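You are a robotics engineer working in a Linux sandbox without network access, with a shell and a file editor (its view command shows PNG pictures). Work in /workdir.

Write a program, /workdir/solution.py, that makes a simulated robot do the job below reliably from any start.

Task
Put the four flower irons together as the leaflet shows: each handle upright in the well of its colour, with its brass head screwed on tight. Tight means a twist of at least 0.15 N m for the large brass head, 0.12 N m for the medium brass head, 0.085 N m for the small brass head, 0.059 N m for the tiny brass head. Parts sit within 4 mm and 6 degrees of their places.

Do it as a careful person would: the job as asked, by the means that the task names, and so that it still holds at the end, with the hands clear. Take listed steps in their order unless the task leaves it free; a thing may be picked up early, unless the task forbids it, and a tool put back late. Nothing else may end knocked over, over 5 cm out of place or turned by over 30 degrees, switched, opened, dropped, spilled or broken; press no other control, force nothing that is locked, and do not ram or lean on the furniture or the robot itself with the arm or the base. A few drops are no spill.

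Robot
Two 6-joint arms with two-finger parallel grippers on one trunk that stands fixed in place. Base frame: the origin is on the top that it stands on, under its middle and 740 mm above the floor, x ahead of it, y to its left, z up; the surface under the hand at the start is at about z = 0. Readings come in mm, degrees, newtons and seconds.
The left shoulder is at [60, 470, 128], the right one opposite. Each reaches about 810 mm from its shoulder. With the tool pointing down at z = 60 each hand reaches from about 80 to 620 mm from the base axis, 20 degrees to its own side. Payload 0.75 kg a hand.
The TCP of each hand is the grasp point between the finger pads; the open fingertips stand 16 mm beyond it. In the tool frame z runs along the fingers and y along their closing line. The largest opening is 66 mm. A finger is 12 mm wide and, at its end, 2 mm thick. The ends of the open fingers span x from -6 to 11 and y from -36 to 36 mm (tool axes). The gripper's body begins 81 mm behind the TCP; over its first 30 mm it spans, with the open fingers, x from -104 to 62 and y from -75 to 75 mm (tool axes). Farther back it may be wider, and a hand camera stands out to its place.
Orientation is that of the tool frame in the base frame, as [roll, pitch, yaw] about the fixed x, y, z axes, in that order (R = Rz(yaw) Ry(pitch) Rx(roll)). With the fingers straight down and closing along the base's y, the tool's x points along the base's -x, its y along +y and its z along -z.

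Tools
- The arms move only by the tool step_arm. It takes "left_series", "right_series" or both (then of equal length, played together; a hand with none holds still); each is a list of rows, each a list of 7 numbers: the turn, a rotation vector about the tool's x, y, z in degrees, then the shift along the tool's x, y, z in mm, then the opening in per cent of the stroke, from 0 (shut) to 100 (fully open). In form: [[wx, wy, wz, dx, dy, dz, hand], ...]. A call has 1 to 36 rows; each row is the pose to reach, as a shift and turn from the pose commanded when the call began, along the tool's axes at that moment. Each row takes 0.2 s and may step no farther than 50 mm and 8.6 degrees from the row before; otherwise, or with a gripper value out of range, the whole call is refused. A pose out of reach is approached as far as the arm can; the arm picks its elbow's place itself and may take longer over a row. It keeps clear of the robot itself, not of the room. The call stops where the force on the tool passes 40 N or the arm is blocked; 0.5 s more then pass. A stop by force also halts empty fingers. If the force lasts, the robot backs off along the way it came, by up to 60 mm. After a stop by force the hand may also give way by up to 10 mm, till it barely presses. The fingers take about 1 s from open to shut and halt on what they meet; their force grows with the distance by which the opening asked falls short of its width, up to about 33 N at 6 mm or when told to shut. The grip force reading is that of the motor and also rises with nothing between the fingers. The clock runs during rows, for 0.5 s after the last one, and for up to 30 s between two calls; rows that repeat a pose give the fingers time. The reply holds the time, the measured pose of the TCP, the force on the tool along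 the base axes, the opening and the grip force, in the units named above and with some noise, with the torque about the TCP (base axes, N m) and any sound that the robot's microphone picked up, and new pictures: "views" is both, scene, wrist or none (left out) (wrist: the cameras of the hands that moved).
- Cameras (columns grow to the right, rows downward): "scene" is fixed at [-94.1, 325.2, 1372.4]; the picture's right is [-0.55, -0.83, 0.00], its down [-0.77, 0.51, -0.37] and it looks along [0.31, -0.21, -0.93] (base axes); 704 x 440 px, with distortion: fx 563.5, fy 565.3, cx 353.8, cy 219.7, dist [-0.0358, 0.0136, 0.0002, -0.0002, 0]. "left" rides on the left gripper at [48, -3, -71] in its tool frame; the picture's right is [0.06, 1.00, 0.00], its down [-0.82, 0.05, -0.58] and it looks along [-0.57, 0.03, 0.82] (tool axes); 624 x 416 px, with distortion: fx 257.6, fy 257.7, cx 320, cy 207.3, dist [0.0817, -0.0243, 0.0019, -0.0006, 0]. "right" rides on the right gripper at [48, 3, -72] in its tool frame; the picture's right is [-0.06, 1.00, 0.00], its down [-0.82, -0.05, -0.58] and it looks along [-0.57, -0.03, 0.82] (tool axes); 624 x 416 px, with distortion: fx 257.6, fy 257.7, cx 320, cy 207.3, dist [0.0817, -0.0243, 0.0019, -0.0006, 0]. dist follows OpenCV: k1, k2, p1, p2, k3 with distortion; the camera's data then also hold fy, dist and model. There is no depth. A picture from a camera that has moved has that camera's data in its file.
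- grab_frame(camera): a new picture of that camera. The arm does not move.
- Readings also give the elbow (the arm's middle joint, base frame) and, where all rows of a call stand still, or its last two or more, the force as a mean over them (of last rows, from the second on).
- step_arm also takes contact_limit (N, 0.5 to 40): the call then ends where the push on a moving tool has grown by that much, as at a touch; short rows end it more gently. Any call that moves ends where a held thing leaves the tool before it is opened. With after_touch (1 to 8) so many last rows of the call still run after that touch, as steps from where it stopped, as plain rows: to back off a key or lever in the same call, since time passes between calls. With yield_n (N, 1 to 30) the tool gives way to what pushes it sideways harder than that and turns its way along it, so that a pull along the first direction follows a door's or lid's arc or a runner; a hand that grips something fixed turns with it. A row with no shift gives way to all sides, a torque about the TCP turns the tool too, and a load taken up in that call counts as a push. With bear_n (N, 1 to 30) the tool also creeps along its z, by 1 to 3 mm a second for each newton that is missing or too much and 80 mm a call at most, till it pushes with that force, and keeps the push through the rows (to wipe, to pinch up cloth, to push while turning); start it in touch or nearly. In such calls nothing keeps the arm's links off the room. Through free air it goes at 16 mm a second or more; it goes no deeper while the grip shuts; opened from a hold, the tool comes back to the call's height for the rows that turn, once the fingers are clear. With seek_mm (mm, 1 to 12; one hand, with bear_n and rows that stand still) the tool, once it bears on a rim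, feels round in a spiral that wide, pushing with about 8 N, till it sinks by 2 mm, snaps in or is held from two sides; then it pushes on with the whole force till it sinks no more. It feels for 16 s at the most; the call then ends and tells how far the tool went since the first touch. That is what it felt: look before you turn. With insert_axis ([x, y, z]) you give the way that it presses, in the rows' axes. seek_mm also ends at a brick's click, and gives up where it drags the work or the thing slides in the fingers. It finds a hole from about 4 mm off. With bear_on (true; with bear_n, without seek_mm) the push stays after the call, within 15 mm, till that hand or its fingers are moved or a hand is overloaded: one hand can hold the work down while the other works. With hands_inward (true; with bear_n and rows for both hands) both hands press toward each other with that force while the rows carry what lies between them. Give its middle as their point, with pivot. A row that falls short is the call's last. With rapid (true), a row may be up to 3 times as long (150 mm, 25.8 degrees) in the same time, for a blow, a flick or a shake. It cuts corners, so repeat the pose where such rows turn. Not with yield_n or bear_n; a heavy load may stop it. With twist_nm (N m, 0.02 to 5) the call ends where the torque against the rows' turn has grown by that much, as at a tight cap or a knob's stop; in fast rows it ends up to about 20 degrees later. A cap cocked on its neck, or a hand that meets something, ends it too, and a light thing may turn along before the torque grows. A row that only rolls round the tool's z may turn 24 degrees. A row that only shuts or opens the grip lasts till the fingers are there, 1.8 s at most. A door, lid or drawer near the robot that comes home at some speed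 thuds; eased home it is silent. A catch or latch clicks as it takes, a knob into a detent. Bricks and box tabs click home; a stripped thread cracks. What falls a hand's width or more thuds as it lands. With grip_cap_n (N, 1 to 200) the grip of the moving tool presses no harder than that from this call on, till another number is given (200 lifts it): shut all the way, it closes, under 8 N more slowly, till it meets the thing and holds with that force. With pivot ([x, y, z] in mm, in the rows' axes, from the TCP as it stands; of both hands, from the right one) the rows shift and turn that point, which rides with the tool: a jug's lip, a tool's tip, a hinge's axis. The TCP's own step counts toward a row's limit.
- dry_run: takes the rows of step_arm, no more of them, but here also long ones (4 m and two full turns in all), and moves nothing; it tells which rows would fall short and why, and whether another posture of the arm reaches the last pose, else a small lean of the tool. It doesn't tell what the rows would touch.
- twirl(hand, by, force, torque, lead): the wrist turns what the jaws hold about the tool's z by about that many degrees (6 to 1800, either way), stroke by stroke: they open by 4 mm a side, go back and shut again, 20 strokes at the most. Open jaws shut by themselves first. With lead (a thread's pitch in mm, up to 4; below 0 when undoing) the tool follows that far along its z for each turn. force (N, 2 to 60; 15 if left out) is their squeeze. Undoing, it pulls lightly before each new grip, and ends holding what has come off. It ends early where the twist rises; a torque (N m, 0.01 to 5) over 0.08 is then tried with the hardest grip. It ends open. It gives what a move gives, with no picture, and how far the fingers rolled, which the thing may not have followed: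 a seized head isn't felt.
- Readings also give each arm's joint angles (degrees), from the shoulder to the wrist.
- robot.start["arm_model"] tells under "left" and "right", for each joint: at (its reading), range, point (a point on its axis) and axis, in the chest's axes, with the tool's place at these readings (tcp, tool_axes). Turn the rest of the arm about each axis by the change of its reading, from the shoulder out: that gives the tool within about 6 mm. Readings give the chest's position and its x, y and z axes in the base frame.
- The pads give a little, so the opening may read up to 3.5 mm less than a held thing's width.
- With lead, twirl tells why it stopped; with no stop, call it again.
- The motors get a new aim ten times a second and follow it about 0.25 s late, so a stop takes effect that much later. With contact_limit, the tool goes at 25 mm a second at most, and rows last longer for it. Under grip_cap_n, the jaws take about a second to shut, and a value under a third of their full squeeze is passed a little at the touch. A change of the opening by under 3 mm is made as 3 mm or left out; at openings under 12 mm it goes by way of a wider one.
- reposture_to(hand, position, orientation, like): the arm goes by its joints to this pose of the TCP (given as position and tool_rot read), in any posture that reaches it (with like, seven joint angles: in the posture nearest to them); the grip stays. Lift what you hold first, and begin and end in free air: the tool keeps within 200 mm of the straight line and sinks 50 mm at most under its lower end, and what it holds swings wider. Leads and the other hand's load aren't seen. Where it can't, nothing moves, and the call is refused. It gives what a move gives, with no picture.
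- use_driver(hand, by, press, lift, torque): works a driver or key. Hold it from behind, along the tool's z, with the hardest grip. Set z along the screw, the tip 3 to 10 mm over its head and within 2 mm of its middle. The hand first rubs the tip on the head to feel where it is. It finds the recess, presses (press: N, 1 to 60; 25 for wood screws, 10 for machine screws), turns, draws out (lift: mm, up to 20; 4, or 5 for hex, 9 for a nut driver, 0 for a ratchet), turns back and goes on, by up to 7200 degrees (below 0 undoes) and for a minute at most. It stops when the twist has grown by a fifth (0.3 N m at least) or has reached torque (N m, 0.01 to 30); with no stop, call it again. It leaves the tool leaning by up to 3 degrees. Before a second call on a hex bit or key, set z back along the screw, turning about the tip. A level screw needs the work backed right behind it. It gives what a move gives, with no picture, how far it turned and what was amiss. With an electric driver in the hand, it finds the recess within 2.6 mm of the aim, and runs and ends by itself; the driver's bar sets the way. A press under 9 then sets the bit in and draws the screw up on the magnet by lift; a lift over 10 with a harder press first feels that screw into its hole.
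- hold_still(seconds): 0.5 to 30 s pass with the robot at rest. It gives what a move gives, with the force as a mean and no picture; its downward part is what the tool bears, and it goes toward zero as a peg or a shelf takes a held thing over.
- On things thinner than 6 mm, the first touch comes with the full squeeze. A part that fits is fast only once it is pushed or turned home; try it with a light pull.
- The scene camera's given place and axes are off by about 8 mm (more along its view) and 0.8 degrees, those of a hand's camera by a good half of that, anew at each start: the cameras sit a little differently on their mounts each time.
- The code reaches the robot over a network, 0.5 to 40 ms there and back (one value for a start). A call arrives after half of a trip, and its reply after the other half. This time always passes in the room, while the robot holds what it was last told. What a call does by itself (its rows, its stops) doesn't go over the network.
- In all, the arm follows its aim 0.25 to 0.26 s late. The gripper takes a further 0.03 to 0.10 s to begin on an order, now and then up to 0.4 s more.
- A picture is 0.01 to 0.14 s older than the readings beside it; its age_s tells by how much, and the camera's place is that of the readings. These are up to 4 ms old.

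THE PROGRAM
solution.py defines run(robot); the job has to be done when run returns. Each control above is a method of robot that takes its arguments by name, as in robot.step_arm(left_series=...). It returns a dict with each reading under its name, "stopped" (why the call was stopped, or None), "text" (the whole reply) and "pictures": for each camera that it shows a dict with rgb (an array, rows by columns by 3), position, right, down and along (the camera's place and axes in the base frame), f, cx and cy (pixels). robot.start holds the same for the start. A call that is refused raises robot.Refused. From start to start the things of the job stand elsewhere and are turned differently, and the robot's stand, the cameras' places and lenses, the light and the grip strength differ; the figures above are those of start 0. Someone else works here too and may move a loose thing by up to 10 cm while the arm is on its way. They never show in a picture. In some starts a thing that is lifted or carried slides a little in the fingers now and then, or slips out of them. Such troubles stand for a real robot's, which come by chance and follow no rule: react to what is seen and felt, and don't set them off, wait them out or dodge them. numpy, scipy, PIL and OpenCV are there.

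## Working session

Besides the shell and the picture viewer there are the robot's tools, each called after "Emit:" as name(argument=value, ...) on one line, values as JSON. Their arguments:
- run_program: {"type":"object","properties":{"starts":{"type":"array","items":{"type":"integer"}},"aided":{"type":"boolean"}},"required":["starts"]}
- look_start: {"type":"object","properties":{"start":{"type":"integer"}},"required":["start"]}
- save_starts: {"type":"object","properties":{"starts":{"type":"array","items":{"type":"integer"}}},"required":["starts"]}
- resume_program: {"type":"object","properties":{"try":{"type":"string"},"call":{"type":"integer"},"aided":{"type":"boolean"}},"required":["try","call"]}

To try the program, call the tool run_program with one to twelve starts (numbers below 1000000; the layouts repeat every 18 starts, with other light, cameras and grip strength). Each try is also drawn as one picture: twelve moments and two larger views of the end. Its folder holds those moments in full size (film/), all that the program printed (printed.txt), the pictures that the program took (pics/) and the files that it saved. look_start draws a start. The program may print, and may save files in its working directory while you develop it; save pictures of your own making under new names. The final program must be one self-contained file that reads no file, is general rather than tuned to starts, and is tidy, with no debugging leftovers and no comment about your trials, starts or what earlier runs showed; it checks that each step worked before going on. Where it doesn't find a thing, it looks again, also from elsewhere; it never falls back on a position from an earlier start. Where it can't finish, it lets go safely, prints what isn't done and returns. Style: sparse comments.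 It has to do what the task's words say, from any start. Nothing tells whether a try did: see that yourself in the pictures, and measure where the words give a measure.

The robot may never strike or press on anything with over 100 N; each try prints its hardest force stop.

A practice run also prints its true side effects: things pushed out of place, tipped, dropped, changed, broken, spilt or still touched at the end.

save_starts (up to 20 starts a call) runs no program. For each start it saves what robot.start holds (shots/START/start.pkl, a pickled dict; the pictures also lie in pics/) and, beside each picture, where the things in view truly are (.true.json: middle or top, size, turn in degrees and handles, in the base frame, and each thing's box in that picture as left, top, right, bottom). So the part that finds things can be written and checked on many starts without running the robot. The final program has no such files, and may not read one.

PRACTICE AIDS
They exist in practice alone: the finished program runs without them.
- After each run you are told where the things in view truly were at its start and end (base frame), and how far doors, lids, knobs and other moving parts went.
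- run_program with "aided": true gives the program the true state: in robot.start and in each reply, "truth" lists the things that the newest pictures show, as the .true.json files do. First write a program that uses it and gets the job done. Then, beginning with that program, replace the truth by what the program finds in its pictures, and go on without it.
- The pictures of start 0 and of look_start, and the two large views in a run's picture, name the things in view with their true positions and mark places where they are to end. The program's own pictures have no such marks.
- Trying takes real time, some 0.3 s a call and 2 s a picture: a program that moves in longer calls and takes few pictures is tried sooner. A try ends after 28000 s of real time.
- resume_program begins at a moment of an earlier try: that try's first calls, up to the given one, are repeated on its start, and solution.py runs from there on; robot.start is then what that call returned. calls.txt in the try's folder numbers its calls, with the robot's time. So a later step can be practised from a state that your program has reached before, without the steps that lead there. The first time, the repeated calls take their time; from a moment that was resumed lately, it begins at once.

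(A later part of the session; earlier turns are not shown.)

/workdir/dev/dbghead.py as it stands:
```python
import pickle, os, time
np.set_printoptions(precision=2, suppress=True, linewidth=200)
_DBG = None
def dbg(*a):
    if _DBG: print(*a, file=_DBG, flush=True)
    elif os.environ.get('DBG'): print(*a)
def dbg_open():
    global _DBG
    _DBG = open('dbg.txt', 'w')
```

```bash
cd /workdir; cat src/b_view.py src/c_stand.py src/g_find.py; cat dev/lib.py
```

```text
# ---------------------------------------------------------------- pictures

def chroma(rgb):
    c = np.log(np.maximum(rgb, 0) + 4.)
    return np.stack([c[..., 0] - c[..., 1], c[..., 2] - c[..., 1]], -1)


def ramp(x, low, high):
    """0 at low, 1 at high."""
    return np.clip((x - low) / (high - low), 0, 1)


WOOD = np.array([0.22, -0.32])


def tint(rgb, colour):
    """How well colours fit a material, from 0 to 1, where the stand has the chroma WOOD."""
    u, v = np.moveaxis(chroma(rgb), -1, 0)
    hue, value = u + 0.42 * v, rgb.max(-1)
    score = {'red': lambda: ramp(hue, 0.25, 0.4) * ramp(v, -0.45, -0.3),
             'green': lambda: ramp(u, -0.08, -0.2) * ramp(v, 0.02, -0.08),
             'blue': lambda: ramp(v, 0.25, 0.33),
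             'yellow': lambda: ramp(v, -0.5, -0.7) * ramp(hue, -0.04, -0.1),
             'brass': lambda: ramp(v, -0.12, -0.28) * ramp(hue, 0.075, 0.025) * ramp(hue, -0.16, -0.1),
             'paper': lambda: ramp(abs(u - v), 0.2, 0.12),
             'wood': lambda: ramp(u - v, 0.15, 0.35) * ramp(value / np.percentile(value, 97), 0.35, 0.55)}[colour]()
    return score * ramp(value, 22, 40)


class View:
    """A picture with its lens and the camera's pose."""

    def __init__(self, picture):
        self.rgb = np.asarray(picture['rgb'])[..., :3]
        self.balance(np.ones(3))
        u, _, vt = np.linalg.svd(np.array([picture[k] for k in ('right', 'down', 'along')], float).T)
        self.T = self.reported = pose(u @ vt, picture['position'])
        self.K = np.array([[picture['f'], 0, picture['cx']],
                           [0, picture.get('fy', picture['f']), picture['cy']], [0, 0, 1.]])
        self.dist = np.array(picture.get('dist', np.zeros(5)), float)
        self.hidden, self.boxes = dark_parts(self.smooth), []

    def balance(self, gain):
        self.gain, self.paints = gain, {}
        self.smooth = cv2.GaussianBlur(self.rgb.astype(np.float32), (0, 0), 0.7) * gain.astype(np.float32)

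    def paint(self, colour):
        """Where the picture has this colour, with highlights filled in."""
        if colour not in self.paints:
            self.paints[colour] = cv2.morphologyEx(tint(self.smooth, colour), cv2.MORPH_CLOSE, np.ones((3, 3)))
        return self.paints[colour]

    def seen_from(self, T):
        """This view in the frame T."""
        view = copy.copy(self)
        view.T, view.boxes = inv(T) @ self.T, []
        return view

    @property
    def eye(self):
        return self.T[:3, 3]

    def project(self, P, T=None):
        """Pixels of points; far outside the picture for points beside or behind the camera."""
        T = self.T if T is None else T
        c = (np.asarray(P, float) - T[:3, 3]) @ T[:3, :3]
        ahead = c[..., 2] > 0.45 * norm(c)
        depth = np.where(ahead, c[..., 2], 1e9)
        x, y = c[..., 0] / depth, c[..., 1] / depth
        r2 = x * x + y * y
        k1, k2, p1, p2, k3 = self.dist
        g = 1 + r2 * (k1 + r2 * (k2 + r2 * k3))
        uv = np.stack([x * g + 2 * p1 * x * y + p2 * (r2 + 2 * x * x),
                       y * g + p1 * (r2 + 2 * y * y) + 2 * p2 * x * y], -1)
        return np.where(ahead[..., None], uv * self.K[[0, 1], [0, 1]] + self.K[:2, 2], -1000.)

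    def rays(self, uv):
        uv = np.asarray(uv, float)
        flat = cv2.undistortPointsIter(uv.reshape(-1, 1, 2), self.K, self.dist, None, None, (3, 20, 1e-7))
        d = np.concatenate([flat.reshape(uv.shape), np.ones(uv.shape[:-1] + (1,))], -1)
        return unit(d) @ self.T[:3, :3].T

    def at_height(self, uv, z):
        d = self.rays(uv)
        return self.eye + d * ((z - self.eye[2]) / np.minimum(d[..., 2], -1e-3))[..., None]

    def sample(self, image, uv, border=0, how=cv2.INTER_LINEAR):
        uv = np.asarray(uv, np.float32)
        if not uv.size:
            return np.zeros(uv.shape[:-1] + image.shape[2:])
        grid = uv.reshape(-1, uv.shape[-2], 2)
        out = cv2.remap(image, grid[..., 0], grid[..., 1], how, borderValue=(border,) * 4)
        return out.reshape(uv.shape[:-1] + image.shape[2:])

    def blind(self, uv):
        return self.sample(self.hidden, uv, 1, cv2.INTER_NEAREST) > 0

    def sees(self, P):
        return ~self.blind(self.project(P)) & self.open_to(P)

    def open_to(self, P):
        """Whether no box lies between the camera and the points."""
        seen = np.ones(P.shape[:-1], bool)
        for T, size in self.boxes:
            eye, half = apply(inv(T), self.eye), np.divide(size, 2) - 1
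            ray = apply(inv(T), P) - eye + 1e-9
            a, b = (-half - eye) / ray, (half - eye) / ray
            seen &= np.maximum(np.minimum(a, b).max(-1), 0) > np.minimum(np.maximum(a, b).min(-1), 1)
        return seen

    def profiles(self, P, tangent, outward, reach, T=None):
        """Colours along short lines across the model's edges at the points P."""
        uv = self.project(P, T)
        t = unit(self.project(P + 0.1 * tangent, T) - uv)
        n = np.stack([t[:, 1], -t[:, 0]], 1)
        n *= np.sign(np.sum((self.project(P + 0.1 * outward, T) - uv) * n, 1))[:, None]
        steps = np.arange(-reach - 1, reach + 1.01, 0.5)
        line = uv[:, None] + steps[:, None] * n[:, None]
        return uv, n, steps, self.sample(self.smooth, line, how=cv2.INTER_CUBIC), ~self.blind(line).any(1)


def peaks(strength, steps):
    """Place and height of each row's highest inner peak."""
    inner = strength[:, 1:-1]
    top = (inner >= strength[:, :-2]) & (inner >= strength[:, 2:])
    i = np.where(top, inner, -1e9).argmax(1) + 1
    a, b, c = (strength[np.arange(len(i)), i + k] for k in (-1, 0, 1))
    shift = np.clip(0.5 * (a - c) / np.minimum(a - 2 * b + c, -1e-6), -0.5, 0.5)
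    return steps[i] + shift * (steps[1] - steps[0]), np.where(top.any(1), b, 0)


def dark_parts(rgb):
    """The black robot parts in a picture."""
    f = cv2.GaussianBlur(rgb, (0, 0), 1.0)
    v = f.max(-1)
    dark = (v < 0.36 * np.percentile(v, 80)) & (abs(f[..., 0] - f[..., 2]) < 15)
    dark = cv2.morphologyEx(dark.astype(np.uint8), cv2.MORPH_OPEN, np.ones((5, 5), np.uint8))
    _, labels, stats, _ = cv2.connectedComponentsWithStats(dark)
    large = stats[:, 4] > 3000
    large[0] = False
    return cv2.dilate(large[labels].astype(np.uint8), np.ones((9, 9), np.uint8))


# ------------------------------------------------- the stand, and calibration

STAND_SIZE, WELL_PITCH, WELL_RADIUS, WELL_DEPTH = np.array([70., 270., 50.]), 66., 14.45, 40.
WELLS = np.array([[0, (1.5 - k) * WELL_PITCH, STAND_SIZE[2]] for k in range(4)])


def box_edges(size, holes, radius):
    """Points, tangents, outward normals and kinds (0 rim, 1 top edge, 2 foot) of a drilled box."""
    w, l, h = size
    rows = [(c + radius * heading(a), heading(a + 90), heading(a), 0) for c in holes for a in range(0, 360, 12)]
    for s in (-1, 1):
        rows += [([s * w / 2, t * l, h], Y, s * X, 1) for t in np.linspace(-0.48, 0.48, 40)]
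        rows += [([t * w, s * l / 2, h], X, s * Y, 1) for t in np.linspace(-0.42, 0.42, 10)]
    return [np.array(column, float) for column in zip(*rows)]


STAND_EDGES = box_edges(STAND_SIZE, WELLS, WELL_RADIUS)


def best_match(views, colour, z, centre, span, size, template, yaws, scales=(1,), ignore=None):
    """Lays a template over the views' map of a level plane; returns score, pose and apparent scale."""
    res, half = 2., size[1] / 2 + 36
    gx, gy = np.meshgrid(*[c + np.arange(-s - half, s + half + 0.1, res) for c, s in zip(centre, span)], indexing='ij')
    P, total, count = np.stack([gx, gy, np.full(gx.shape, z)], -1), 0, 0
    for view in views:
        uv = view.project(P)
        seen = ~view.blind(uv)
        total, count = total + seen * (2 * view.sample(view.paint(colour), uv) - 1), count + seen
    plan = total / np.maximum(count, 1)
    if ignore:
        plan[ignore(P)] = -0.5
    tx, ty = np.meshgrid(*[np.arange(-half, half + 0.1, res)] * 2, indexing='ij')
    best = (-np.inf,)
    for yaw in yaws:
        for scale in scales:
            c, s = heading(yaw)[:2] / scale
            u, v = tx * c + ty * s, ty * c - tx * s
            weights = template(u, v, np.maximum(abs(u) - size[0] / 2, abs(v) - size[1] / 2))
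            score = cv2.matchTemplate(plan.astype(np.float32), weights.astype(np.float32), cv2.TM_CCORR)
            score *= res ** 2 / (scale * size[0] * size[1])
            i, j = np.unravel_index(score.argmax(), score.shape)
            if score[i, j] > best[0]:
                best = (score[i, j], pose(turn(yaw * Z), [gx[i, j] + half, gy[i, j] + half, 0]), scale)
    return best


def plain_top(u, v, outside):
    return np.where(outside < 0, 1., np.where(outside < 10, -0.5, 0))


def stand_top(u, v, outside):
    in_well = np.hypot(u[..., None], v[..., None] - WELLS[:, 1]).min(-1) < WELL_RADIUS
    return np.where(in_well, -4, plain_top(u, v, outside))


def box_edge_points(view, edges, T, reach):
    """Where the box's edges lie in the picture; T is the camera in the box's frame."""
    P, tangent, outward, kind = edges
    uv, n, steps, colours, ok = view.profiles(P, tangent, outward, reach, T)
    g = colours[:, 2:] - colours[:, :-2]
    bright, cool = g[..., 0] + g[..., 1], g[..., 2] - g[..., 0]
    facing = np.sum((T[:3, 3] - P) * outward, 1) / norm(T[:3, 3] - P)
    strength = np.where((kind == 0)[:, None], bright, np.where((facing > 0)[:, None], -bright, cool))
    offset, height = peaks(strength, steps[1:-1])
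    ok &= (height > 6) & ((kind == 0) | (facing < -0.005) | (facing > 0.07))
    return ok, uv + offset[:, None] * n, n


def sight_stand(view, centre, span):
    """The camera's pose in the stand's frame, with its weight matrix; None if not seen well."""
    score, place, scale = best_match([view], 'wood', STAND_SIZE[2], centre, (span, span), STAND_SIZE, stand_top,
                                     range(-12, 13, 3), (0.9, 0.95, 1, 1.05, 1.1))
    if score < 0.3:
        return None
    marks = np.array([[u, v, STAND_SIZE[2]] for u in (-35, 35) for v in (-100, -33, 33, 100)])
    target = view.project(apply(place, marks * [scale, scale, 1]))
    seen = target[:, 0] > -999
    T0 = inv(place) @ view.T
    x = least_squares(lambda v: np.r_[(view.project(marks, T0 @ nudge(v)) - target)[seen].ravel(),
                                      0.5 * v[:3], 0.1 * v[3:]], np.zeros(6)).x
    T = T0 @ nudge(x)
    for reach in (10, 8, 6, 4, 3, 2, 2):
        ok, found, n = box_edge_points(view, STAND_EDGES, T, reach)
        if ok.sum() < 70:
            return None

        def misfit(v):
            return np.sum((view.project(STAND_EDGES[0][ok], T @ nudge(v)) - found[ok]) * n[ok], 1)

        fit = least_squares(lambda v: np.r_[misfit(v), 0.02 * v[:3]], np.zeros(6), loss='cauchy', f_scale=reach / 4)
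        T = T @ nudge(fit.x)
    r, J = jacobian(misfit, np.zeros(6))
    good = abs(r) < 0.6
    if good.sum() < 70 or good.mean() < 0.7:
        return None
    spread = np.linalg.inv(J[good].T @ J[good] / 0.45 ** 2 + 1e-4 * np.eye(6)) + np.diag([0.04] * 3 + [0.2] * 3) ** 2
    return T, np.linalg.cholesky(np.linalg.inv(spread)).T


def white_balance(views, stand):
    """The gains that give the stand's top the chroma WOOD."""
    P = apply(stand, [[x, y, STAND_SIZE[2]] for x in (-26, 26) for y in range(-120, 121, 10)])
    tones = [chroma(v.sample(v.smooth, v.project(P)) / v.gain)[~v.blind(v.project(P))] for v in views]
    red, blue = np.exp(WOOD - np.median(np.concatenate(tones), 0))
    return np.array([red, 1, blue])


JOINT_SPREAD = np.array([1., 0.7, 0.7, 2.5, 2.5, 3.])
MOUNT_SPREAD = np.array([0.4, 0.4, 0.4, 5., 5., 5.])


def calibrate(arms, stand):
    """Fits each arm's joint offsets and camera mount, and the stand's place, to all sightings."""

    def misfit(x):
        place = inv(pose(turn(x[2] * Z), [x[0], x[1], 0]))
        out = [x[2:3] / 3]
        for arm, v in zip(arms, x[3:].reshape(-1, 12)):
            out += [v[:6] / JOINT_SPREAD, v[6:] / MOUNT_SPREAD]
            for q, camera, T, weight in arm.sightings:
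                model = place @ forward(arm.sign, q + v[:6]) @ camera @ nudge(v[6:])
                out.append(weight @ twist(inv(T) @ model))
        return np.concatenate(out)

    x = np.concatenate([stand[:2, 3], [azimuth(stand[:, 0])]] + [np.r_[a.offsets, a.mount_error] for a in arms])
    for _ in range(5):
        r, J = jacobian(misfit, x, 1e-3)
        w = 1 / np.sqrt(1 + (r / 3) ** 2) ** (0.5 if _ < 2 else 1)
        x = x - np.linalg.lstsq(J * w[:, None], r * w, rcond=None)[0]
    for arm, v in zip(arms, x[3:].reshape(-1, 12)):
        arm.offsets, arm.mount_error = v[:6], v[6:]
    dbg('calibrated', x[:3], 'rms', np.sqrt(np.mean(r ** 2)), 'max', abs(r).max(), *x[3:].reshape(-1, 12))  #DBG
    calibrate.cov = np.linalg.inv(J.T @ J)  #DBG
    return pose(turn(x[2] * Z), [x[0], x[1], 0])



# ----------------------------------------------------------- finding things

BLOCK_SIZE, LEAFLET_WIDTH = np.array([70., 240., 42.]), 420.
BLOCK_EDGES = box_edges(BLOCK_SIZE, [], 0)
TABLE_MIDDLE, TABLE_SPAN = np.array([290., 0.]), np.array([330., 640.])


def find_leaflet(views):
    """The middle of the leaflet's lower edge, with x pointing away from the robot."""
    def foot(u, v, outside):
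        return np.where(abs(u) > 20, 0, np.where(abs(v) < LEAFLET_WIDTH / 2, np.sign(u), -1. * (u > 0) * (outside < 30)))

    score, place, _ = best_match([v for v in views if v.eye[2] > 200], 'paper', 0, (480, 30), (130, 220),
                                 (40, LEAFLET_WIDTH), foot, range(-24, 25, 2))
    dbg('leaflet', score, place[:2, 3], azimuth(place[:, 0]))  #DBG
    return place if score > 0.4 else None


def find_block(views, stand):
    score, place, _ = best_match([v for v in views if v.eye[2] > 200], 'wood', BLOCK_SIZE[2], TABLE_MIDDLE,
                                 (260, 480), BLOCK_SIZE, plain_top, range(-90, 90, 4),
                                 ignore=lambda P: (abs(apply(inv(stand), P)) < STAND_SIZE / 2 + [6, 6, 99]).all(-1))
    if score < 0.55:
        return None
    for reach in (6, 4, 3, 2):
        edges = [box_edge_points(v, BLOCK_EDGES, inv(place) @ v.T, reach) for v in views]

        def moved(x):
            return place @ nudge([0, 0, *x, 0])

        def misfit(x):
            P = apply(moved(x), BLOCK_EDGES[0])
            return np.concatenate([0.1 * x] + [np.sum((v.project(P) - uv) * n, 1)[ok] for v, (ok, uv, n) in zip(views, edges)])

        place = moved(least_squares(misfit, np.zeros(3), loss='cauchy', f_scale=reach / 4).x)
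    dbg('block', score, place[:2, 3], azimuth(place[:, 0]))  #DBG
    return place


def ball_votes(views, part, C):
    """How well a ball of the part's colour and girth at each of the places C fits the views."""
    a = np.radians(np.arange(0, 360, 30))[:, None]
    rings = np.repeat([[0.65 * part.girth], [1.1 * part.girth + 2.5]], 12, 0)
    total = np.zeros(len(C))
    for view in views:
        seen = view.sees(C)
        if seen.any():
            sight = unit(C[seen] - view.eye)[:, None]
            u = unit(np.cross(sight, view.T[:3, 1]))
            P = C[seen, None] + rings * np.tile(np.cos(a) * u + np.sin(a) * np.cross(sight, u), (2, 1))
            paint = view.sample(view.paint(part.colour), view.project(P))
            weight = ramp(norm(C[seen] - view.eye), 750, 300)
            total[seen] += weight * (paint[:, :12].mean(1) - part.roundness * paint[:, 12:].mean(1) - 0.25)
    return total


def shaft_votes(views, part, origins, axes):
    """How well the part's shaft fits the views at each of these poses."""
    s = np.linspace(*part.shaft, 10)
    r = part.radius(s)
    across = np.concatenate([0.5 * r, -0.5 * r, r + 3.5, -r - 3.5])[:, None]
    spine = origins[:, None] + np.tile(s, 4)[:, None] * axes[:, None]
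    total = np.zeros(len(axes))
    for view in views:
        side = unit(np.cross(axes, origins - view.eye))
        paint = view.sample(view.paint(part.colour), view.project(spine + across * side[:, None])).reshape(-1, 4, 10)
        fits = (paint[:, 0] + paint[:, 1] - paint[:, 2] - paint[:, 3]) / 2 - 0.15
        total += ramp(norm(origins - view.eye), 750, 300) * (fits * view.sees(spine[:, :10])).mean(1)
    return total


def blob_places(views, part):
    """Places along the lines of sight through the thickest points of the part's colour."""
    places = [np.zeros((0, 3))]
    for view in views:
        mask = cv2.morphologyEx((view.paint(part.colour) > 0.4).astype(np.uint8), cv2.MORPH_CLOSE, np.ones((5, 5)))
        depth = cv2.distanceTransform(mask, cv2.DIST_L2, 5)
        rows, columns = np.nonzero((depth > 2) & (depth >= cv2.dilate(depth, np.ones((11, 11)))))
        order = np.argsort(-depth[rows, columns])[:60]
        if len(order):
            rows, columns = rows[order], columns[order]
            rays = view.rays(np.c_[columns, rows])
            ranges = np.arange(60, 700, 6.)
            P = view.eye + rays[:, None] * ranges[:, None]
            size = (depth[rows, columns][:, None] + 0.5) * ranges * (rays @ view.T[:3, 2])[:, None] / view.K[0, 0]
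            places.append(P[(size > 0.5 * part.girth) & (size < 1.4 * part.girth)])
    P = np.concatenate(places)
    return P[(P[:, 2] > part.girth - 5) & (P[:, 2] < 125) & (abs(P[:, :2] - TABLE_MIDDLE) < TABLE_SPAN).all(1)]


def likely_poses(views, part, bench):
    """The likeliest poses of a loose part, each with a score."""
    rng = np.random.default_rng(0)
    C = blob_places(views, part)
    C = C[bench.vacant(C)]
    votes, found = ball_votes(views, part, C), []
    for _ in range(4):
        if not len(C) or votes.max() < 0.2:
            break
        c = C[votes.argmax()]
        votes[norm(C - c) < 0.6 * part.length] = 0
        for spread in (3, 1.5):
            near = np.maximum(c + spread * rng.normal(size=(100, 3)), [-999, -999, part.girth - 4])
            c = near[ball_votes(views, part, near).argmax()]
        seeing = [v for v in views if norm(v.eye - c) < 600 and v.sees(c + 8 * np.r_[np.eye(3), -np.eye(3)]).any()]
        seeing = sorted(seeing, key=lambda v: norm(v.eye - c))[:10]
        axes = unit(rng.normal(size=(2500, 3)))
        origins = c - axes * rng.uniform(*part.thick, (2500, 1))
        for spread in (1, 0.5, 0.25):
            above = np.minimum(origins[:, 2], origins[:, 2] + part.length * axes[:, 2]) > -2
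            best = np.repeat(np.argsort(-np.where(above, shaft_votes(seeing, part, origins, axes), -99))[:8], 40)
            T = along(axes[best[0]], origins[best[0]])
            jitter = spread * rng.normal(size=(2, len(best), 3))
            middle = origins[best] + np.mean(part.thick) * axes[best] + np.ptp(part.thick) / 20 * jitter[0]
            axes = unit(axes[best] + 0.08 * jitter[1])
            origins = middle - np.mean(part.thick) * axes
        for M in part.lookalikes(T) if seeing else []:
            M, mm, degrees = bench.at_rest(part, M, 5, 6)
            M, agree, share = fit_part(part, M, seeing, near_pose(M, mm, degrees, part.middle), (6, 4, 3, 2))
            share *= 1 if np.min(degrees) < 6 else 0.85
            dbg('   candidate', part.name, M[:3, 3], M[:3, 2], agree, round(share, 2), len(seeing))  #DBG
            if agree >= 20 and share > 0.25:
                found.append((share * agree / (agree + 30), M))
    return found


def find_parts(views, parts, bench):
    """The pose of each part that is seen; parts of one colour compete for what is there."""
    found, taken = {}, np.zeros((0, 3))
    offers = [(score, part, T) for part in parts for score, T in likely_poses(views, part, bench)]
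    for score, part, T in sorted(offers, key=lambda offer: -offer[0]):
        spine = apply(T, np.arange(0, part.length, 6)[:, None] * Z)
        if part not in found and (norm(spine[:, None] - taken) < 10).any(1).mean() < 0.2:
            found[part], taken = T, np.r_[taken, spine]
            dbg('   found', part.name, T[:3, 3], T[:3, 2], score)  #DBG
    return found
import glob, os

for _f in ['/workdir/src/a_geom.py','/workdir/dev/dbghead.py']+sorted(glob.glob('/workdir/src/[b-y]_*.py')):
    exec(compile(open(_f).read(),_f,'exec'))
exec(compile(open('/workdir/dev/dbgtail.py').read(),'dbgtail','exec'))
def records(run):
    out=[]
    with open(run+'/rec.pkl','rb') as f:
        while True:
            try: out.append(pickle.load(f))
            except EOFError: return out
def load_ck(path):
    return _Unp(open(path,'rb')).load()
class FakeRobot:
    def grab_frame(self,camera): return self.reply
def views_of(run, arms):
    """calibrated views of a recorded run: {call: (view, arm side, width, true tool, q)}"""
    out={}; fr=FakeRobot()
    for n,name,kw,r in records(run):
        if name=='grab_frame':
            if kw['camera']=='scene': out[n]=View(r['pictures']['scene']); continue
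            a=arms[kw['camera']=='right']; a.robot=fr; fr.reply=r; v=a.look(); v.side=a.side; v.width=a.width; v.tools=[b.T for b in arms]; v.truth={t['name']:t for t in r.get('truth',[]) or []}; out[n]=v
        elif 'left_position' in r: arms[0].latest.update(r)
    return out
def sheet(ims,cols=2,scale=1,out='/tmp/a.png',flip=False,labels=None):
    o=[]
    for k,im in enumerate(ims):
        im=np.ascontiguousarray(im[::-1,::-1] if flip else im).astype(np.uint8)
        if im.ndim==2: im=np.dstack([im]*3)
        im=cv2.resize(im,None,fx=scale,fy=scale,interpolation=cv2.INTER_CUBIC if scale>1 else cv2.INTER_AREA)
        if labels: cv2.putText(im,str(labels[k]),(3,13),0,.45,(255,255,0),1)
        o.append(im)
    h=max(i.shape[0] for i in o); w=max(i.shape[1] for i in o)
    W=np.zeros((h*((len(o)+cols-1)//cols),w*cols,3),np.uint8)
    for k,i in enumerate(o): W[h*(k//cols):h*(k//cols)+i.shape[0],w*(k%cols):w*(k%cols)+i.shape[1]]=i
    cv2.imwrite(out,W[...,::-1])
def overlay(v,items,scale=2,crop=None):
    im=cv2.resize(v.rgb,None,fx=scale,fy=scale,interpolation=cv2.INTER_CUBIC); pts=[]
    for part,T in items:
        P,_,_=part.outline(apply(inv(T),v.eye)); uv=v.project(apply(T,np.r_[P,[[0,0,part.profile[-1,0]]]])); pts.append(uv)
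        for p in uv: cv2.circle(im,tuple(np.round(((p+.5)*scale-.5)*8).astype(int)),8,(0,255,255),-1,cv2.LINE_AA,3)
    if crop:
        pts=np.concatenate(pts); pts=pts[pts[:,0]>-900]; c=(pts.min(0)+pts.max(0))/2*scale
        im=cv2.getRectSubPix(im,crop,tuple(np.round(c).astype(float)))
    return im
def moved_view(v, T):
    import copy
    w = copy.copy(v); w.T = T @ v.T; return w
def survey_of(run):
    """(arms, views in order with .arm/.motors/.truth, scene view, truth)"""
    rec=records(run); st=rec[0][3]
    class R: start=st
    latest=dict(st); latest.pop('pictures'); arms=[Arm(R,s,latest) for s in('left','right')]
    V=views_of(run,arms); truth={}
    for n,name,kw,r in rec:
        for t in r.get('truth',[]) or []: truth[t['name']]=t
    return arms,[v for v in V.values() if hasattr(v,'arm')],[v for v in V.values() if not hasattr(v,'arm')],truth
SURVEYS=sorted(glob.glob('/workdir/runs/02[45]_start*'),key=lambda d:int(d.split('start')[1]))
def dataset(run):
    arms,V,sc,truth=survey_of(run); D=pickle.load(open(run+'/data.pkl','rb'))
    for a,c in zip(arms,D['cal']): a.offsets,a.mount_error,a.sightings=c
    for v in V: v.arm.locate(v)
    return arms,V,D
HEADS = {'large': Head('large', 38, 8, .15), 'medium': Head('medium', 28, 6, .12), 'small': Head('small', 22, 5, .085), 'tiny': Head('tiny', 16, 4, .059)}
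def dataset(run):
    arms,V,sc,truth=survey_of(run); D=pickle.load(open(run+'/data.pkl','rb'))
    for a,c in zip(arms,D['cal']): a.offsets,a.mount_error,a.sightings=c
    for v in V: v.arm.locate(v)
    for a in arms: a.gain=white_balance([v for v in V if v.arm is a],D['stand'])
    for v in V: v.arm.locate(v)
    return arms,V,D
```

```bash
cd /workdir; ls runs/026_start0 | head -40; ls runs/026_start0/film; grep -n "stroke 3 2" runs/026_start0/dbg.txt | head -1
```

```text
calls.txt
ck_over_113.pkl
ck_over_488.pkl
ck_over_682.pkl
ck_over_891.pkl
ck_step_1039.pkl
ck_step_132.pkl
ck_step_254.pkl
ck_step_284.pkl
ck_step_319.pkl
ck_step_349.pkl
ck_step_379.pkl
ck_step_410.pkl
ck_step_433.pkl
ck_step_440.pkl
ck_step_470.pkl
ck_step_509.pkl
ck_step_61.pkl
ck_step_633.pkl
ck_step_664.pkl
ck_step_701.pkl
ck_step_829.pkl
ck_step_872.pkl
ck_step_914.pkl
ck_step_92.pkl
dbg.txt
film
film.png
pics
printed.txt
rec.pkl
solution.py
00_0s.png
01_41s.png
02_104s.png
03_170s.png
04_244s.png
05_336s.png
06_520s.png
07_714s.png
08_879s.png
09_1025s.png
10_1260s.png
11_1402s.png
372:#    stroke 3 2 idle 0.055529772644755476 twist 0.365391773744838 lag 0.3838896357122049 w 37.0 [337.23 120.33 219.12] TRUE head [330.0, 118.0, 182.0] -93.0 1 handle [332.0, 118.0, 76.0] 120.0 1
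```

```bash
cd /workdir; awk '/tighten large/ && !f {f=1} f{print; n++} n>150{exit}' runs/026_start0/dbg.txt | cut -c1-230
```

```text
# tighten large head left cost 0.8515120724135188 tool z [-0.  0. -1.]
# steady red handle right cost 1.211668740929937 tool z [ 0.91  0.33 -0.26]
   right 3 rows at [347.88  78.33 231.81] lag [ 0.07  2.03 -6.74] F [ 3.5  5.5 -0.6] w 48.2 0.1 t 250.0  {'grip_cap_n': 200}
   right 33 rows at [299.19  99.19 122.59] lag [-1.81 -0.65  7.05] F [-0.3  1.3  2.7] w 48.2 0.1 t 257.3  
   [call 135 picture {'camera': 'right'}]
      refit red handle 10 shift [0.43 0.21 0.28] axis [ 0.38  0.41 -0.  ] 45 1.0
   right 5 rows at [335.52 116.98 109.49] lag [-1.86 -1.28  1.76] F [-1.3 -7.1  1.2] w 48.2 0.1 t 258.9  
     settle [-0.25  0.39 -2.53]
   right 3 rows at [335.98 117.45 109.28] lag [-1.46 -0.78  1.56] F [-1.7 -3.8  1.2] w 26.3 32.3 t 260.4  {'grip_cap_n': 200}
   left 3 rows at [373.27 148.02 123.64] lag [ 0.43 -2.62 -0.63] F [ 1.3 -0.3  1.1] w 52.1 0.0 t 261.7  {'grip_cap_n': 200}
   left 36 rows at [343.15 122.32 287.48] lag [ 3.48 -1.03 -7.55] F [-1.1  1.3 -2.6] w 52.1 0.0 t 269.6  
   left 8 rows at [339.67 118.47 257.85] lag [ 0.04 -5.57 -6.58] F [ 3.6 -3.8  0.8] w 52.1 0.1 t 271.7  
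   [call 141 picture {'camera': 'left'}]
      refit large head 10 shift [-2.47  1.32 -1.36] axis [ 2.72 -0.68  0.08] 29 0.67
   left 4 rows at [341.63 125.04 220.39] lag [-0.53 -3.92 -5.52] F [ 4.6 -6.4  1.7] w 52.1 0.0 t 273.1  
     settle [1.79 3.34 0.83]
   left 1 rows at [339.92 123.04 218.88] lag [ 1.81 -1.55 -6.57] F [ 4.2 -4.7  2.2] w 52.1 0.1 t 273.8  
     settle [ 0.11  1.32 -0.68]
   left 1 rows at [339.69 122.93 218.72] lag [ 1.61 -1.65 -6.67] F [ 3.4 -4.3  1.8] w 52.1 0.1 t 274.5  
   left 3 rows at [339.78 123.74 219.03] lag [ 1.71 -0.85 -6.37] F [ 3.6 -4.9  4. ] w 37.0 25.6 t 280.2  {'grip_cap_n': 26}
   left 5 rows at [340.12 121.85 218.8 ] lag [ 2.01 -2.75 -6.67] F [ 3.7 -4.9 -0.1] w 37.0 25.1 t 281.7  
   [call 155 picture {'camera': 'left'}]
#    stroke 0 1 idle 0.05630631500198623 twist 0.07189424499007982 lag 0.7537039696803682 w 37.0 [339.72 121.95 218.71] TRUE head [331.0, 122.0, 186.0] 179.0 1 handle [333.0, 120.0, 76.0] 145.0 1
   left 5 rows at [338.98 122.24 218.64] lag [ 0.91 -2.35 -6.77] F [ 2.5 -3.6  0.2] w 37.0 25.1 t 287.4  
   [call 161 picture {'camera': 'left'}]
#    stroke 0 2 idle 0.05630631500198623 twist 0.048615332172914076 lag -0.014906757884336262 w 37.0 [338.98 122.44 218.73] TRUE head [333.0, 124.0, 186.0] 79.0 2 handle [332.0, 120.0, 77.0] 146.0 2
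   left 5 rows at [338.27 123.84 218.99] lag [ 0.21 -0.75 -6.37] F [-1.4  1.8 -2.7] w 37.0 25.6 t 292.9  
   [call 167 picture {'camera': 'left'}]
#    stroke 0 3 idle 0.05630631500198623 twist 0.03694266882388312 lag 0.19896312260838897 w 37.0 [338.27 123.94 219.08] TRUE head [333.0, 122.0, 186.0] -21.0 1 handle [333.0, 120.0, 77.0] 146.0 1
   left 3 rows at [338.57 123.95 220.18] lag [ 0.51 -0.65 -5.17] F [-1.1  1.8 -2.5] w 52.1 0.1 t 298.3  {'grip_cap_n': 200}
   left 7 rows at [338.17 123.2  221.33] lag [ 0.11 -1.35 -4.07] F [ 0.2  0.1 -1.2] w 52.1 0.0 t 300.3  
   left 7 rows at [338.66 123.42 221.21] lag [ 0.61 -1.15 -4.17] F [ 0.5 -0.8 -0.4] w 52.1 0.1 t 302.2  
   left 1 rows at [340.22 121.86 222.35] lag [-2.3  -0.66 -0.38] F [-4.3  5.  -3.1] w 52.1 0.1 t 302.9  
     settle [0.47 0.14 2.79]
   left 1 rows at [340.73 121.77 222.34] lag [-1.8  -0.76 -0.38] F [-3.6  2.9 -1.7] w 52.1 0.2 t 303.7  
   left 3 rows at [340.65 121.48 222.19] lag [-1.9  -1.06 -0.58] F [-0.7 -0.2  2.6] w 37.0 25.5 t 309.2  {'grip_cap_n': 26}
   left 5 rows at [342.06 121.58 222.08] lag [-0.5  -0.96 -0.68] F [-1.   0.9 -0.6] w 37.0 25.9 t 310.7  
   [call 183 picture {'camera': 'left'}]
#    stroke 1 1 idle 0.04618738187267075 twist 0.06198681515411927 lag 0.1397488757286429 w 37.0 [342.16 121.58 222.08] TRUE head [336.0, 121.0, 185.0] -121.0 1 handle [334.0, 119.0, 76.0] 146.0 1
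   left 5 rows at [341.76 122.2  221.79] lag [-0.8  -0.36 -0.98] F [-3.9  2.8 -0.3] w 37.0 25.8 t 316.2  
   [call 189 picture {'camera': 'left'}]
#    stroke 1 2 idle 0.04618738187267075 twist 0.04274828582320949 lag 0.3695848604372471 w 37.0 [341.95 122.28 221.78] TRUE head [334.0, 121.0, 184.0] 140.0 1 handle [334.0, 120.0, 76.0] 146.0 1
   left 5 rows at [342.69 120.61 221.83] lag [ 0.1  -1.96 -0.98] F [-0.4 -0.4 -0.2] w 37.0 26.0 t 321.9  
   [call 195 picture {'camera': 'left'}]
#    stroke 1 3 idle 0.04618738187267075 twist 0.06879327974674618 lag 0.3192543425240831 w 37.0 [342.59 120.61 221.8 ] TRUE head [335.0, 121.0, 184.0] 40.0 1 handle [334.0, 120.0, 76.0] 146.0 1
   left 3 rows at [342.76 122.1  221.72] lag [ 0.2  -0.46 -0.98] F [-1.9  2.3 -1. ] w 52.1 0.0 t 327.3  {'grip_cap_n': 200}
   left 7 rows at [343.16 122.01 221.72] lag [ 0.6  -0.56 -0.98] F [0.1 1.  0.5] w 52.1 0.1 t 329.3  
   left 7 rows at [342.57 121.8  221.84] lag [ 0.   -0.76 -0.88] F [-1.5  0.9 -1. ] w 52.1 0.1 t 331.2  
   left 1 rows at [341.24 122.78 219.78] lag [ 3.96 -0.52 -5.72] F [ 5.4 -5.1  2. ] w 52.1 0.0 t 331.9  
     settle [1.45 1.07 0.22]
   left 1 rows at [338.63 122.13 219.52] lag [ 3.61 -0.31 -6.24] F [ 3.5 -5.5  2.3] w 52.1 0.1 t 332.6  
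     settle [-1.19  0.4  -0.04]
   left 1 rows at [338.  122.2 219.9] lag [ 3.01 -0.21 -5.84] F [ 2.9 -2.9  0.2] w 52.1 0.1 t 333.4  
   left 3 rows at [338.68 123.41 220.37] lag [ 3.71  0.99 -5.34] F [ 3.2 -1.9 -0.6] w 37.0 25.8 t 338.9  {'grip_cap_n': 26}
   left 5 rows at [339.11 122.84 220.38] lag [ 4.11  0.39 -5.34] F [-0.1  1.  -1.2] w 37.0 25.8 t 340.5  
   [call 212 picture {'camera': 'left'}]
#    stroke 2 1 idle 0.06187731050027957 twist 0.05902031153073535 lag 0.7104229465491618 w 37.0 [338.2  122.81 220.41] TRUE head [331.0, 122.0, 184.0] -60.0 2 handle [333.0, 120.0, 76.0] 146.0 2
   left 5 rows at [339.38 123.22 220.12] lag [ 4.41  0.79 -5.54] F [ 0.8 -1.1 -0.4] w 37.0 26.0 t 346.0  
   [call 218 picture {'camera': 'left'}]
#    stroke 2 2 idle 0.06187731050027957 twist 0.07681819603326505 lag 0.7698239468049438 w 37.0 [339.38 123.32 220.11] TRUE head [333.0, 123.0, 183.0] -160.0 2 handle [332.0, 120.0, 76.0] 146.0 2
   left 5 rows at [339.09 123.11 220.07] lag [ 4.11  0.69 -5.64] F [ 3.2 -1.6  0. ] w 37.0 25.9 t 351.6  
   [call 224 picture {'camera': 'left'}]
#    stroke 2 3 idle 0.06187731050027957 twist 0.05546973026762275 lag 0.9904081225758711 w 37.0 [338.89 123.23 219.97] TRUE head [333.0, 122.0, 183.0] 101.0 1 handle [333.0, 120.0, 76.0] 146.0 1
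   left 3 rows at [337.81 122.41 220.2 ] lag [ 2.81 -0.01 -5.54] F [ 0.9  0.9 -0.5] w 52.1 0.1 t 357.0  {'grip_cap_n': 200}
   left 7 rows at [337.6  122.12 221.68] lag [ 2.61 -0.31 -4.04] F [ 0.2 -0.3  0.7] w 52.1 0.1 t 359.1  
   left 7 rows at [336.99 121.99 221.71] lag [ 2.01 -0.41 -4.04] F [ 0.3 -0.5 -0.3] w 52.1 0.1 t 361.0  
   left 1 rows at [339.33 121.05 222.55] lag [-1.94 -1.    1.13] F [-3.9  4.  -2.6] w 52.1 0.1 t 361.7  
     settle [-0.45 -0.65  2.99]
   left 1 rows at [340.85 121.86 219.02] lag [ 1.45 -2.84 -4.9 ] F [ 3.9 -4.7  2.4] w 52.1 0.1 t 362.4  
     settle [ 1.03  0.14 -0.54]
   left 1 rows at [340.84 122.04 218.73] lag [ 1.45 -2.64 -5.2 ] F [ 4.5 -6.   2.1] w 52.1 0.0 t 363.1  
   left 3 rows at [340.42 122.83 218.91] lag [ 1.05 -1.84 -5.  ] F [ 3.3 -4.   2.6] w 37.0 24.1 t 368.8  {'grip_cap_n': 26}
   left 5 rows at [341.03 122.23 218.82] lag [ 1.65 -2.44 -5.1 ] F [ 1.7 -3.5  0.3] w 37.0 24.8 t 370.4  
   [call 241 picture {'camera': 'left'}]
#    stroke 3 1 idle 0.055529772644755476 twist 0.04574564653658006 lag 0.3305387058320882 w 37.0 [340.84 122.35 218.82] TRUE head [334.0, 122.0, 182.0] 1.0 1 handle [333.0, 120.0, 76.0] 146.0 1
   left 5 rows at [337.13 120.13 219.03] lag [-2.25 -4.54 -4.9 ] F [-0.3 -2.4  0. ] w 37.5 24.8 t 375.9  
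   [call 247 picture {'camera': 'left'}]
#    stroke 3 2 idle 0.055529772644755476 twist 0.365391773744838 lag 0.3838896357122049 w 37.0 [337.23 120.33 219.12] TRUE head [330.0, 118.0, 182.0] -93.0 1 handle [332.0, 118.0, 76.0] 120.0 1
   left 5 rows at [356.5  123.41 220.13] lag [16.95 -1.54 -3.8 ] F [ 2.1  0.2 -1.9] w 9.0 2.2 t 381.5 stopped in row 5 (left hand): the held thing left the tool; the commanded pose is now the measured one 
t: 381.5
left_position: [353.3, 125.3, 220.4]
left_tool_rot: [-179.1, -4.1, -2.6]
left_wrist_force: [2.1, 0.2, -1.9]
left_ft_torque: [-0.07, -0.04, -0.06]
left_width: 9.0
left_grasp_force: 2.2
left_joint angles: [51.2, 17.4, 0.0, 68.2, -3.7, 92.3, -131.7]
left_elbow: [152.0, 355.9, 397.1]
right_position: [330.9, 124.9, 114.1]
right_tool_rot: [-170.3, 76.7, -148.0]
right_wrist_force: [1.2, 3.5, 0.6]
right_ft_torque: [0.07, -0.03, -0.03]
right_width: 23.8
right_grasp_force: 33.2
right_joint angles: [80.1, 46.8, 0.0, 68.9, -91.2, 55.8, 110.0]
right_elbow: [104.0, -214.1, 290.0]
left joints allow 
# TROUBLE the left arm stopped: stopped in row 5 (left hand): the held thing left the tool; the commanded pose is now the measured one
   left 3 rows at [355.   123.88 220.35] lag [-1.5  0.5  0.2] F [ 1.7 -0.7  2.3] w 26.9 0.1 t 383.1  {'grip_cap_n': 200}
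   left 3 rows at [351.46 126.95 259.84] lag [-2.16  0.87  1.21] F [-3.2  5.1 -2.8] w 26.9 0.0 t 384.2  
   right 3 rows at [340.91 118.88 108.92] lag [3.44 0.72 1.16] F [-1.4 -3.2  0.5] w 41.7 0.1 t 385.5  {'grip_cap_n': 200}
   right 3 rows at [307.13 107.99 117.73] lag [ 3.6   1.5  -6.57] F [ 1.1  7.  -2. ] w 41.7 0.2 t 386.6  
   left 25 rows at [193.86 399.34 301.2 ] lag [-4.28 -1.77  1.9 ] F [ 1.3 -1.4  2.5] w 26.9 0.1 t 392.1  
   right 20 rows at [ 201.3  -400.26  307.15] lag [ 7.84 -2.27  5.1 ] F [1.1 1.6 3. ] w 41.7 0.1 t 396.7  
=== checkpoint step call 254
# tighten large head left cost 0.8580159564654193 tool z [-0.  0. -1.]
# steady red handle right cost 1.4930352878480595 tool z [ 0.91  0.33 -0.26]
   right 3 rows at [ 201.15 -400.17  306.  ] lag [ 7.64 -2.17  3.9 ] F [1.7 1.8 1.6] w 47.9 0.1 t 398.8  {'grip_cap_n': 200}
   right 22 rows at [283.   109.26 120.3 ] lag [3.93 0.91 5.7 ] F [ 0.3 -5.6  2.2] w 47.9 0.0 t 403.8  
   [call 257 picture {'camera': 'right'}]
      refit red handle 10 shift [-1.5   0.58  0.36] axis [-1.1   1.95 -0.04] 56 1.0
   right 6 rows at [333.73 115.79 112.06] lag [0.71 1.26 6.06] F [-0.1 -7.2  0.9] w 47.9 0.1 t 405.6  
     settle [ 0.5  -1.82 -0.02]
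   right 3 rows at [333.83 116.3  112.27] lag [0.81 1.76 6.26] F [-1.2 -4.1  1.2] w 26.3 32.8 t 407.1  {'grip_cap_n': 200}
   left 3 rows at [193.17 400.42 299.86] lag [-4.98 -0.67  0.6 ] F [ 1.1 -0.4  1. ] w 51.8 0.2 t 408.6  {'grip_cap_n': 200}
   left 17 rows at [348.12 117.53 249.26] lag [-1.08 -0.4   0.85] F [-0.5 -0.5  1. ] w 51.8 0.2 t 412.5  
   [call 262 picture {'camera': 'left'}]
      refit large head 10 shift [-7.78 -0.25 -3.95] axis [0.57 1.87 0.02] 41 0.76
   left 4 rows at [334.   123.95 217.17] lag [ 0.4   0.17 -4.15] F [ 4.5 -5.3  2.2] w 51.8 0.1 t 413.9  
     settle [-0.52  3.82  0.2 ]
   left 1 rows at [332.81 121.13 217.67] lag [-2.81  3.51  1.08] F [-4.3  5.1 -2. ] w 51.8 0.1 t 414.6  
     settle [-1.7   0.99  0.69]
   left 1 rows at [334.58 119.41 217.79] lag [-5.4   0.01  1.63] F [-3.2  4.3 -2.5] w 51.8 0.0 t 415.3  
     settle [ 0.08 -0.75  0.81]
   left 1 rows at [336.07 120.4  217.54] lag [-3.9   1.01  1.43] F [-1.5  2.4 -0.1] w 51.8 0.0 t 416.1  
   left 3 rows at [335.87 120.1  217.55] lag [-4.1   0.71  1.43] F [-3.6  4.5 -0.4] w 37.0 24.4 t 421.8  {'grip_cap_n': 26}
   left 5 rows at [350.67 119.26 218.88] lag [10.5  -0.39  2.73] F [ 8.  -5.4  0.7] w 32.2 24.9 t 424.0  
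   [call 277 picture {'camera': 'left'}]
#    stroke 0 1 idle 0.0914202730918724 twist 0.22438533799779736 lag 2.297410634199751 w 32.2 [350.76 119.54 218.97] TRUE head [326.0, 122.0, 183.0] -118.0 3 handle [331.0, 119.0, 77.0] 95.0 3
   left 5 rows at [351.76 105.73 220.55] lag [ 11.4  -13.99   4.13] F [ 1.1 -1.5 -2.2] w 4.5 2.7 t 429.3 stopped in row 3 (left hand): the held thing left the tool; the commanded pose is now the measured one 
t: 429.3
left_position: [348.4, 107.6, 220.6]
left_tool_rot: [177.3, 4.2, 131.9]
left_wrist_force: [1.1, -1.5, -2.2]
left_ft_torque: [-0.15, -0.1, -0.02]
left_width: 4.5
left_grasp_force: 2.7
left_joint angles: [52.8, 18.2, 0.0, 67.0, -3.0, 90.8, 4.6]
left_elbow: [150.9, 350.1, 394.9]
right_position: [329.3, 125.9, 116.7]
right_tool_rot: [-170.5, 77.0, -147.8]
right_wrist_force: [-0.7, -3.1, 0.6]
right_ft_torque: [0.04, -0.08, 0.09]
right_width: 24.6
right_grasp_force: 33.0
right_joint angles: [80.3, 46.5, 0.0, 69.2, -91.8, 55.6, 110.3]
right_elbow: [104.1, -214.8, 290.9]
left joints allow a t
# TROUBLE the left arm stopped: stopped in row 3 (left hand): the held thing left the tool; the commanded pose is now the measured one
   left 3 rows at [357.56 111.9  220.84] lag [5.8 6.1 0.4] F [ 2.2 -1.2 -1. ] w 23.0 0.1 t 430.8  {'grip_cap_n': 200}
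   left 3 rows at [351.76 113.81 258.33] lag [1.17 6.95 0.42] F [-3.3  5.6 -3.1] w 23.0 0.1 t 431.9  
```

```bash
cd /workdir; n=$(grep -n "it fell short" runs/026_start0/dbg.txt | head -1 | cut -d: -f1); sed -n "$((n-42)),$((n+8))p" runs/026_start0/dbg.txt | grep -v '^left_\|^right_' | cut -c1-200; echo ......; n=$(grep -n "TROUBLE the right arm stopped: stopped in row 6" runs/026_start0/dbg.txt | head -1 | cut -d: -f1); sed -n "$((n-42)),$((n+8))p" runs/026_start0/dbg.txt | grep -v '^left_\|^right_'| cut -c1-200
```

```text
left joints allow a tu
# TROUBLE the left arm stopped: stopped in row 3 (left hand): the held thing left the tool; the commanded pose is now the measured one
   left 3 rows at [352.67 113.18 221.49] lag [ 1.5  2.2 -1.4] F [ 1.3 -2.3 -0.1] w 21.8 0.1 t 616.6  {'grip_cap_n': 200}
   left 3 rows at [348.66 118.11 260.88] lag [0.3  4.08 0.72] F [-3.5  5.3 -4.1] w 21.8 0.1 t 617.8  
   right 3 rows at [336.55 122.53 111.84] lag [ 15.41  12.06 -11.85] F [-0.6 -0.3  0. ] w 42.8 0.0 t 619.1  {'grip_cap_n': 200}
   right 3 rows at [299.1  119.41 106.24] lag [ 15.73  11.69 -22.41] F [ 1.4  8.7 -2.5] w 42.8 0.1 t 620.2  
   left 9 rows at [193.29 401.23 302.47] lag [-5.68  0.73  1.09] F [0.5 0.2 2.4] w 21.8 0.0 t 622.5  
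   right 22 rows at [ 227.76 -389.17  313.01] lag [47.41  7.93  5.09] F [2.2 2.4 1.5] w 42.8 0.1 t 627.5  
t: 627.5
right joints all
# TROUBLE the right arm stopped: it fell short
   right 2 rows at [ 180.35 -396.17  306.92] lag [ 1.3   0.16 -1.21] F [2.6 0.8 2.3] w 42.8 0.1 t 628.4  
=== checkpoint step call 410
# tighten large head left cost 2.0936746361266607 tool z [-0.  0. -1.]
# steady red handle right cost 1.8595320674094011 tool z [ 0.93  0.34 -0.12]
   right 3 rows at [ 178.7  -395.95  306.01] lag [-0.3   0.36 -2.11] F [ 2.4 -0.1  3.6] w 47.9 0.0 t 630.4  {'grip_cap_n': 200}
   right 23 rows at [298.22 101.23 110.53] lag [-1.93 -3.54 -0.77] F [-0.4 -6.8  2.1] w 47.9 0.0 t 635.7  
   [call 413 picture {'camera': 'right'}]
      refit red handle 10 shift [-2.34  2.59  0.21] axis [-2.55  3.75 -0.18] 54 1.0
......
#    stroke 0 1 idle 0.07151214925110633 twist 0.3521073966705444 lag 3.3638790396218146 w 27.7 [350.56 127.35 221.52] TRUE head [324.0, 128.0, 182.0] -170.0 5 handle [330.0, 121.0, 77.0] 42.0 5
   left 5 rows at [348.63 114.11 225.88] lag [ 16.42 -14.54   2.39] F [ 1.9 -3.   0.8] w 3.4 0.8 t 659.6 stopped in row 4 (left hand): the held thing left the tool; the commanded pose is now the measu
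t: 659.6
left joints allow a turn 
# TROUBLE the left arm stopped: stopped in row 4 (left hand): the held thing left the tool; the commanded pose is now the measured one
=== checkpoint step call 433
# pick green handle left cost 1.1648221963079994 axis [-0.97 -0.   -0.26] tool z [-0.24 -0.11 -0.96] 42.8
   right 36 rows at [333.68 124.27 139.75] lag [ -50.85  549.72 -243.33] F [1.8 6.5 3.8] w 17.6 32.8 t 662.0 stopped in row 6 (right hand): the force on the tool passed its limit at 45 N (the readings
t: 662.0
right joints allow a turn a
# TROUBLE the right arm stopped: stopped in row 6 (right hand): the force on the tool passed its limit at 45 N (the readings are from after the stop); the commanded pose is now the measured one
   left 3 rows at [349.92 108.59 226.52] lag [ 1.2 -5.6  0.5] F [ 0.4 -0.7  0.9] w 17.9 0.1 t 664.6  {'grip_cap_n': 200}
   left 3 rows at [349.04 108.88 259.82] lag [-0.89 -3.85 -3.7 ] F [-1.9  3.3 -2.4] w 17.9 0.0 t 665.7  
   right 3 rows at [334.25 124.88 139.37] lag [ 0.6  0.6 -0.4] F [ 0.4  1.7 -0.3] w 35.3 0.0 t 667.6  {'grip_cap_n': 200}
   right 3 rows at [298.01 113.48 130.67] lag [  0.7    2.31 -17.84] F [ 0.3  8.6 -2.5] w 35.3 0.0 t 668.8  
   left 9 rows at [193.9  401.79 299.39] lag [-0.14 -3.5  -6.7 ] F [ 0.3 -1.1  2.7] w 17.9 0.1 t 671.1  
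   right 23 rows at [ 189.41 -407.69  302.56] lag [-4.57  0.39  2.07] F [1.7 1.  2.4] w 35.3 0.2 t 676.3  
=== checkpoint step call 440
# pick green handle left cost 1.2996716376289048 axis [-0.97 -0.   -0.26] tool z [-0.24 -0.11 -0.96] 42.8
```

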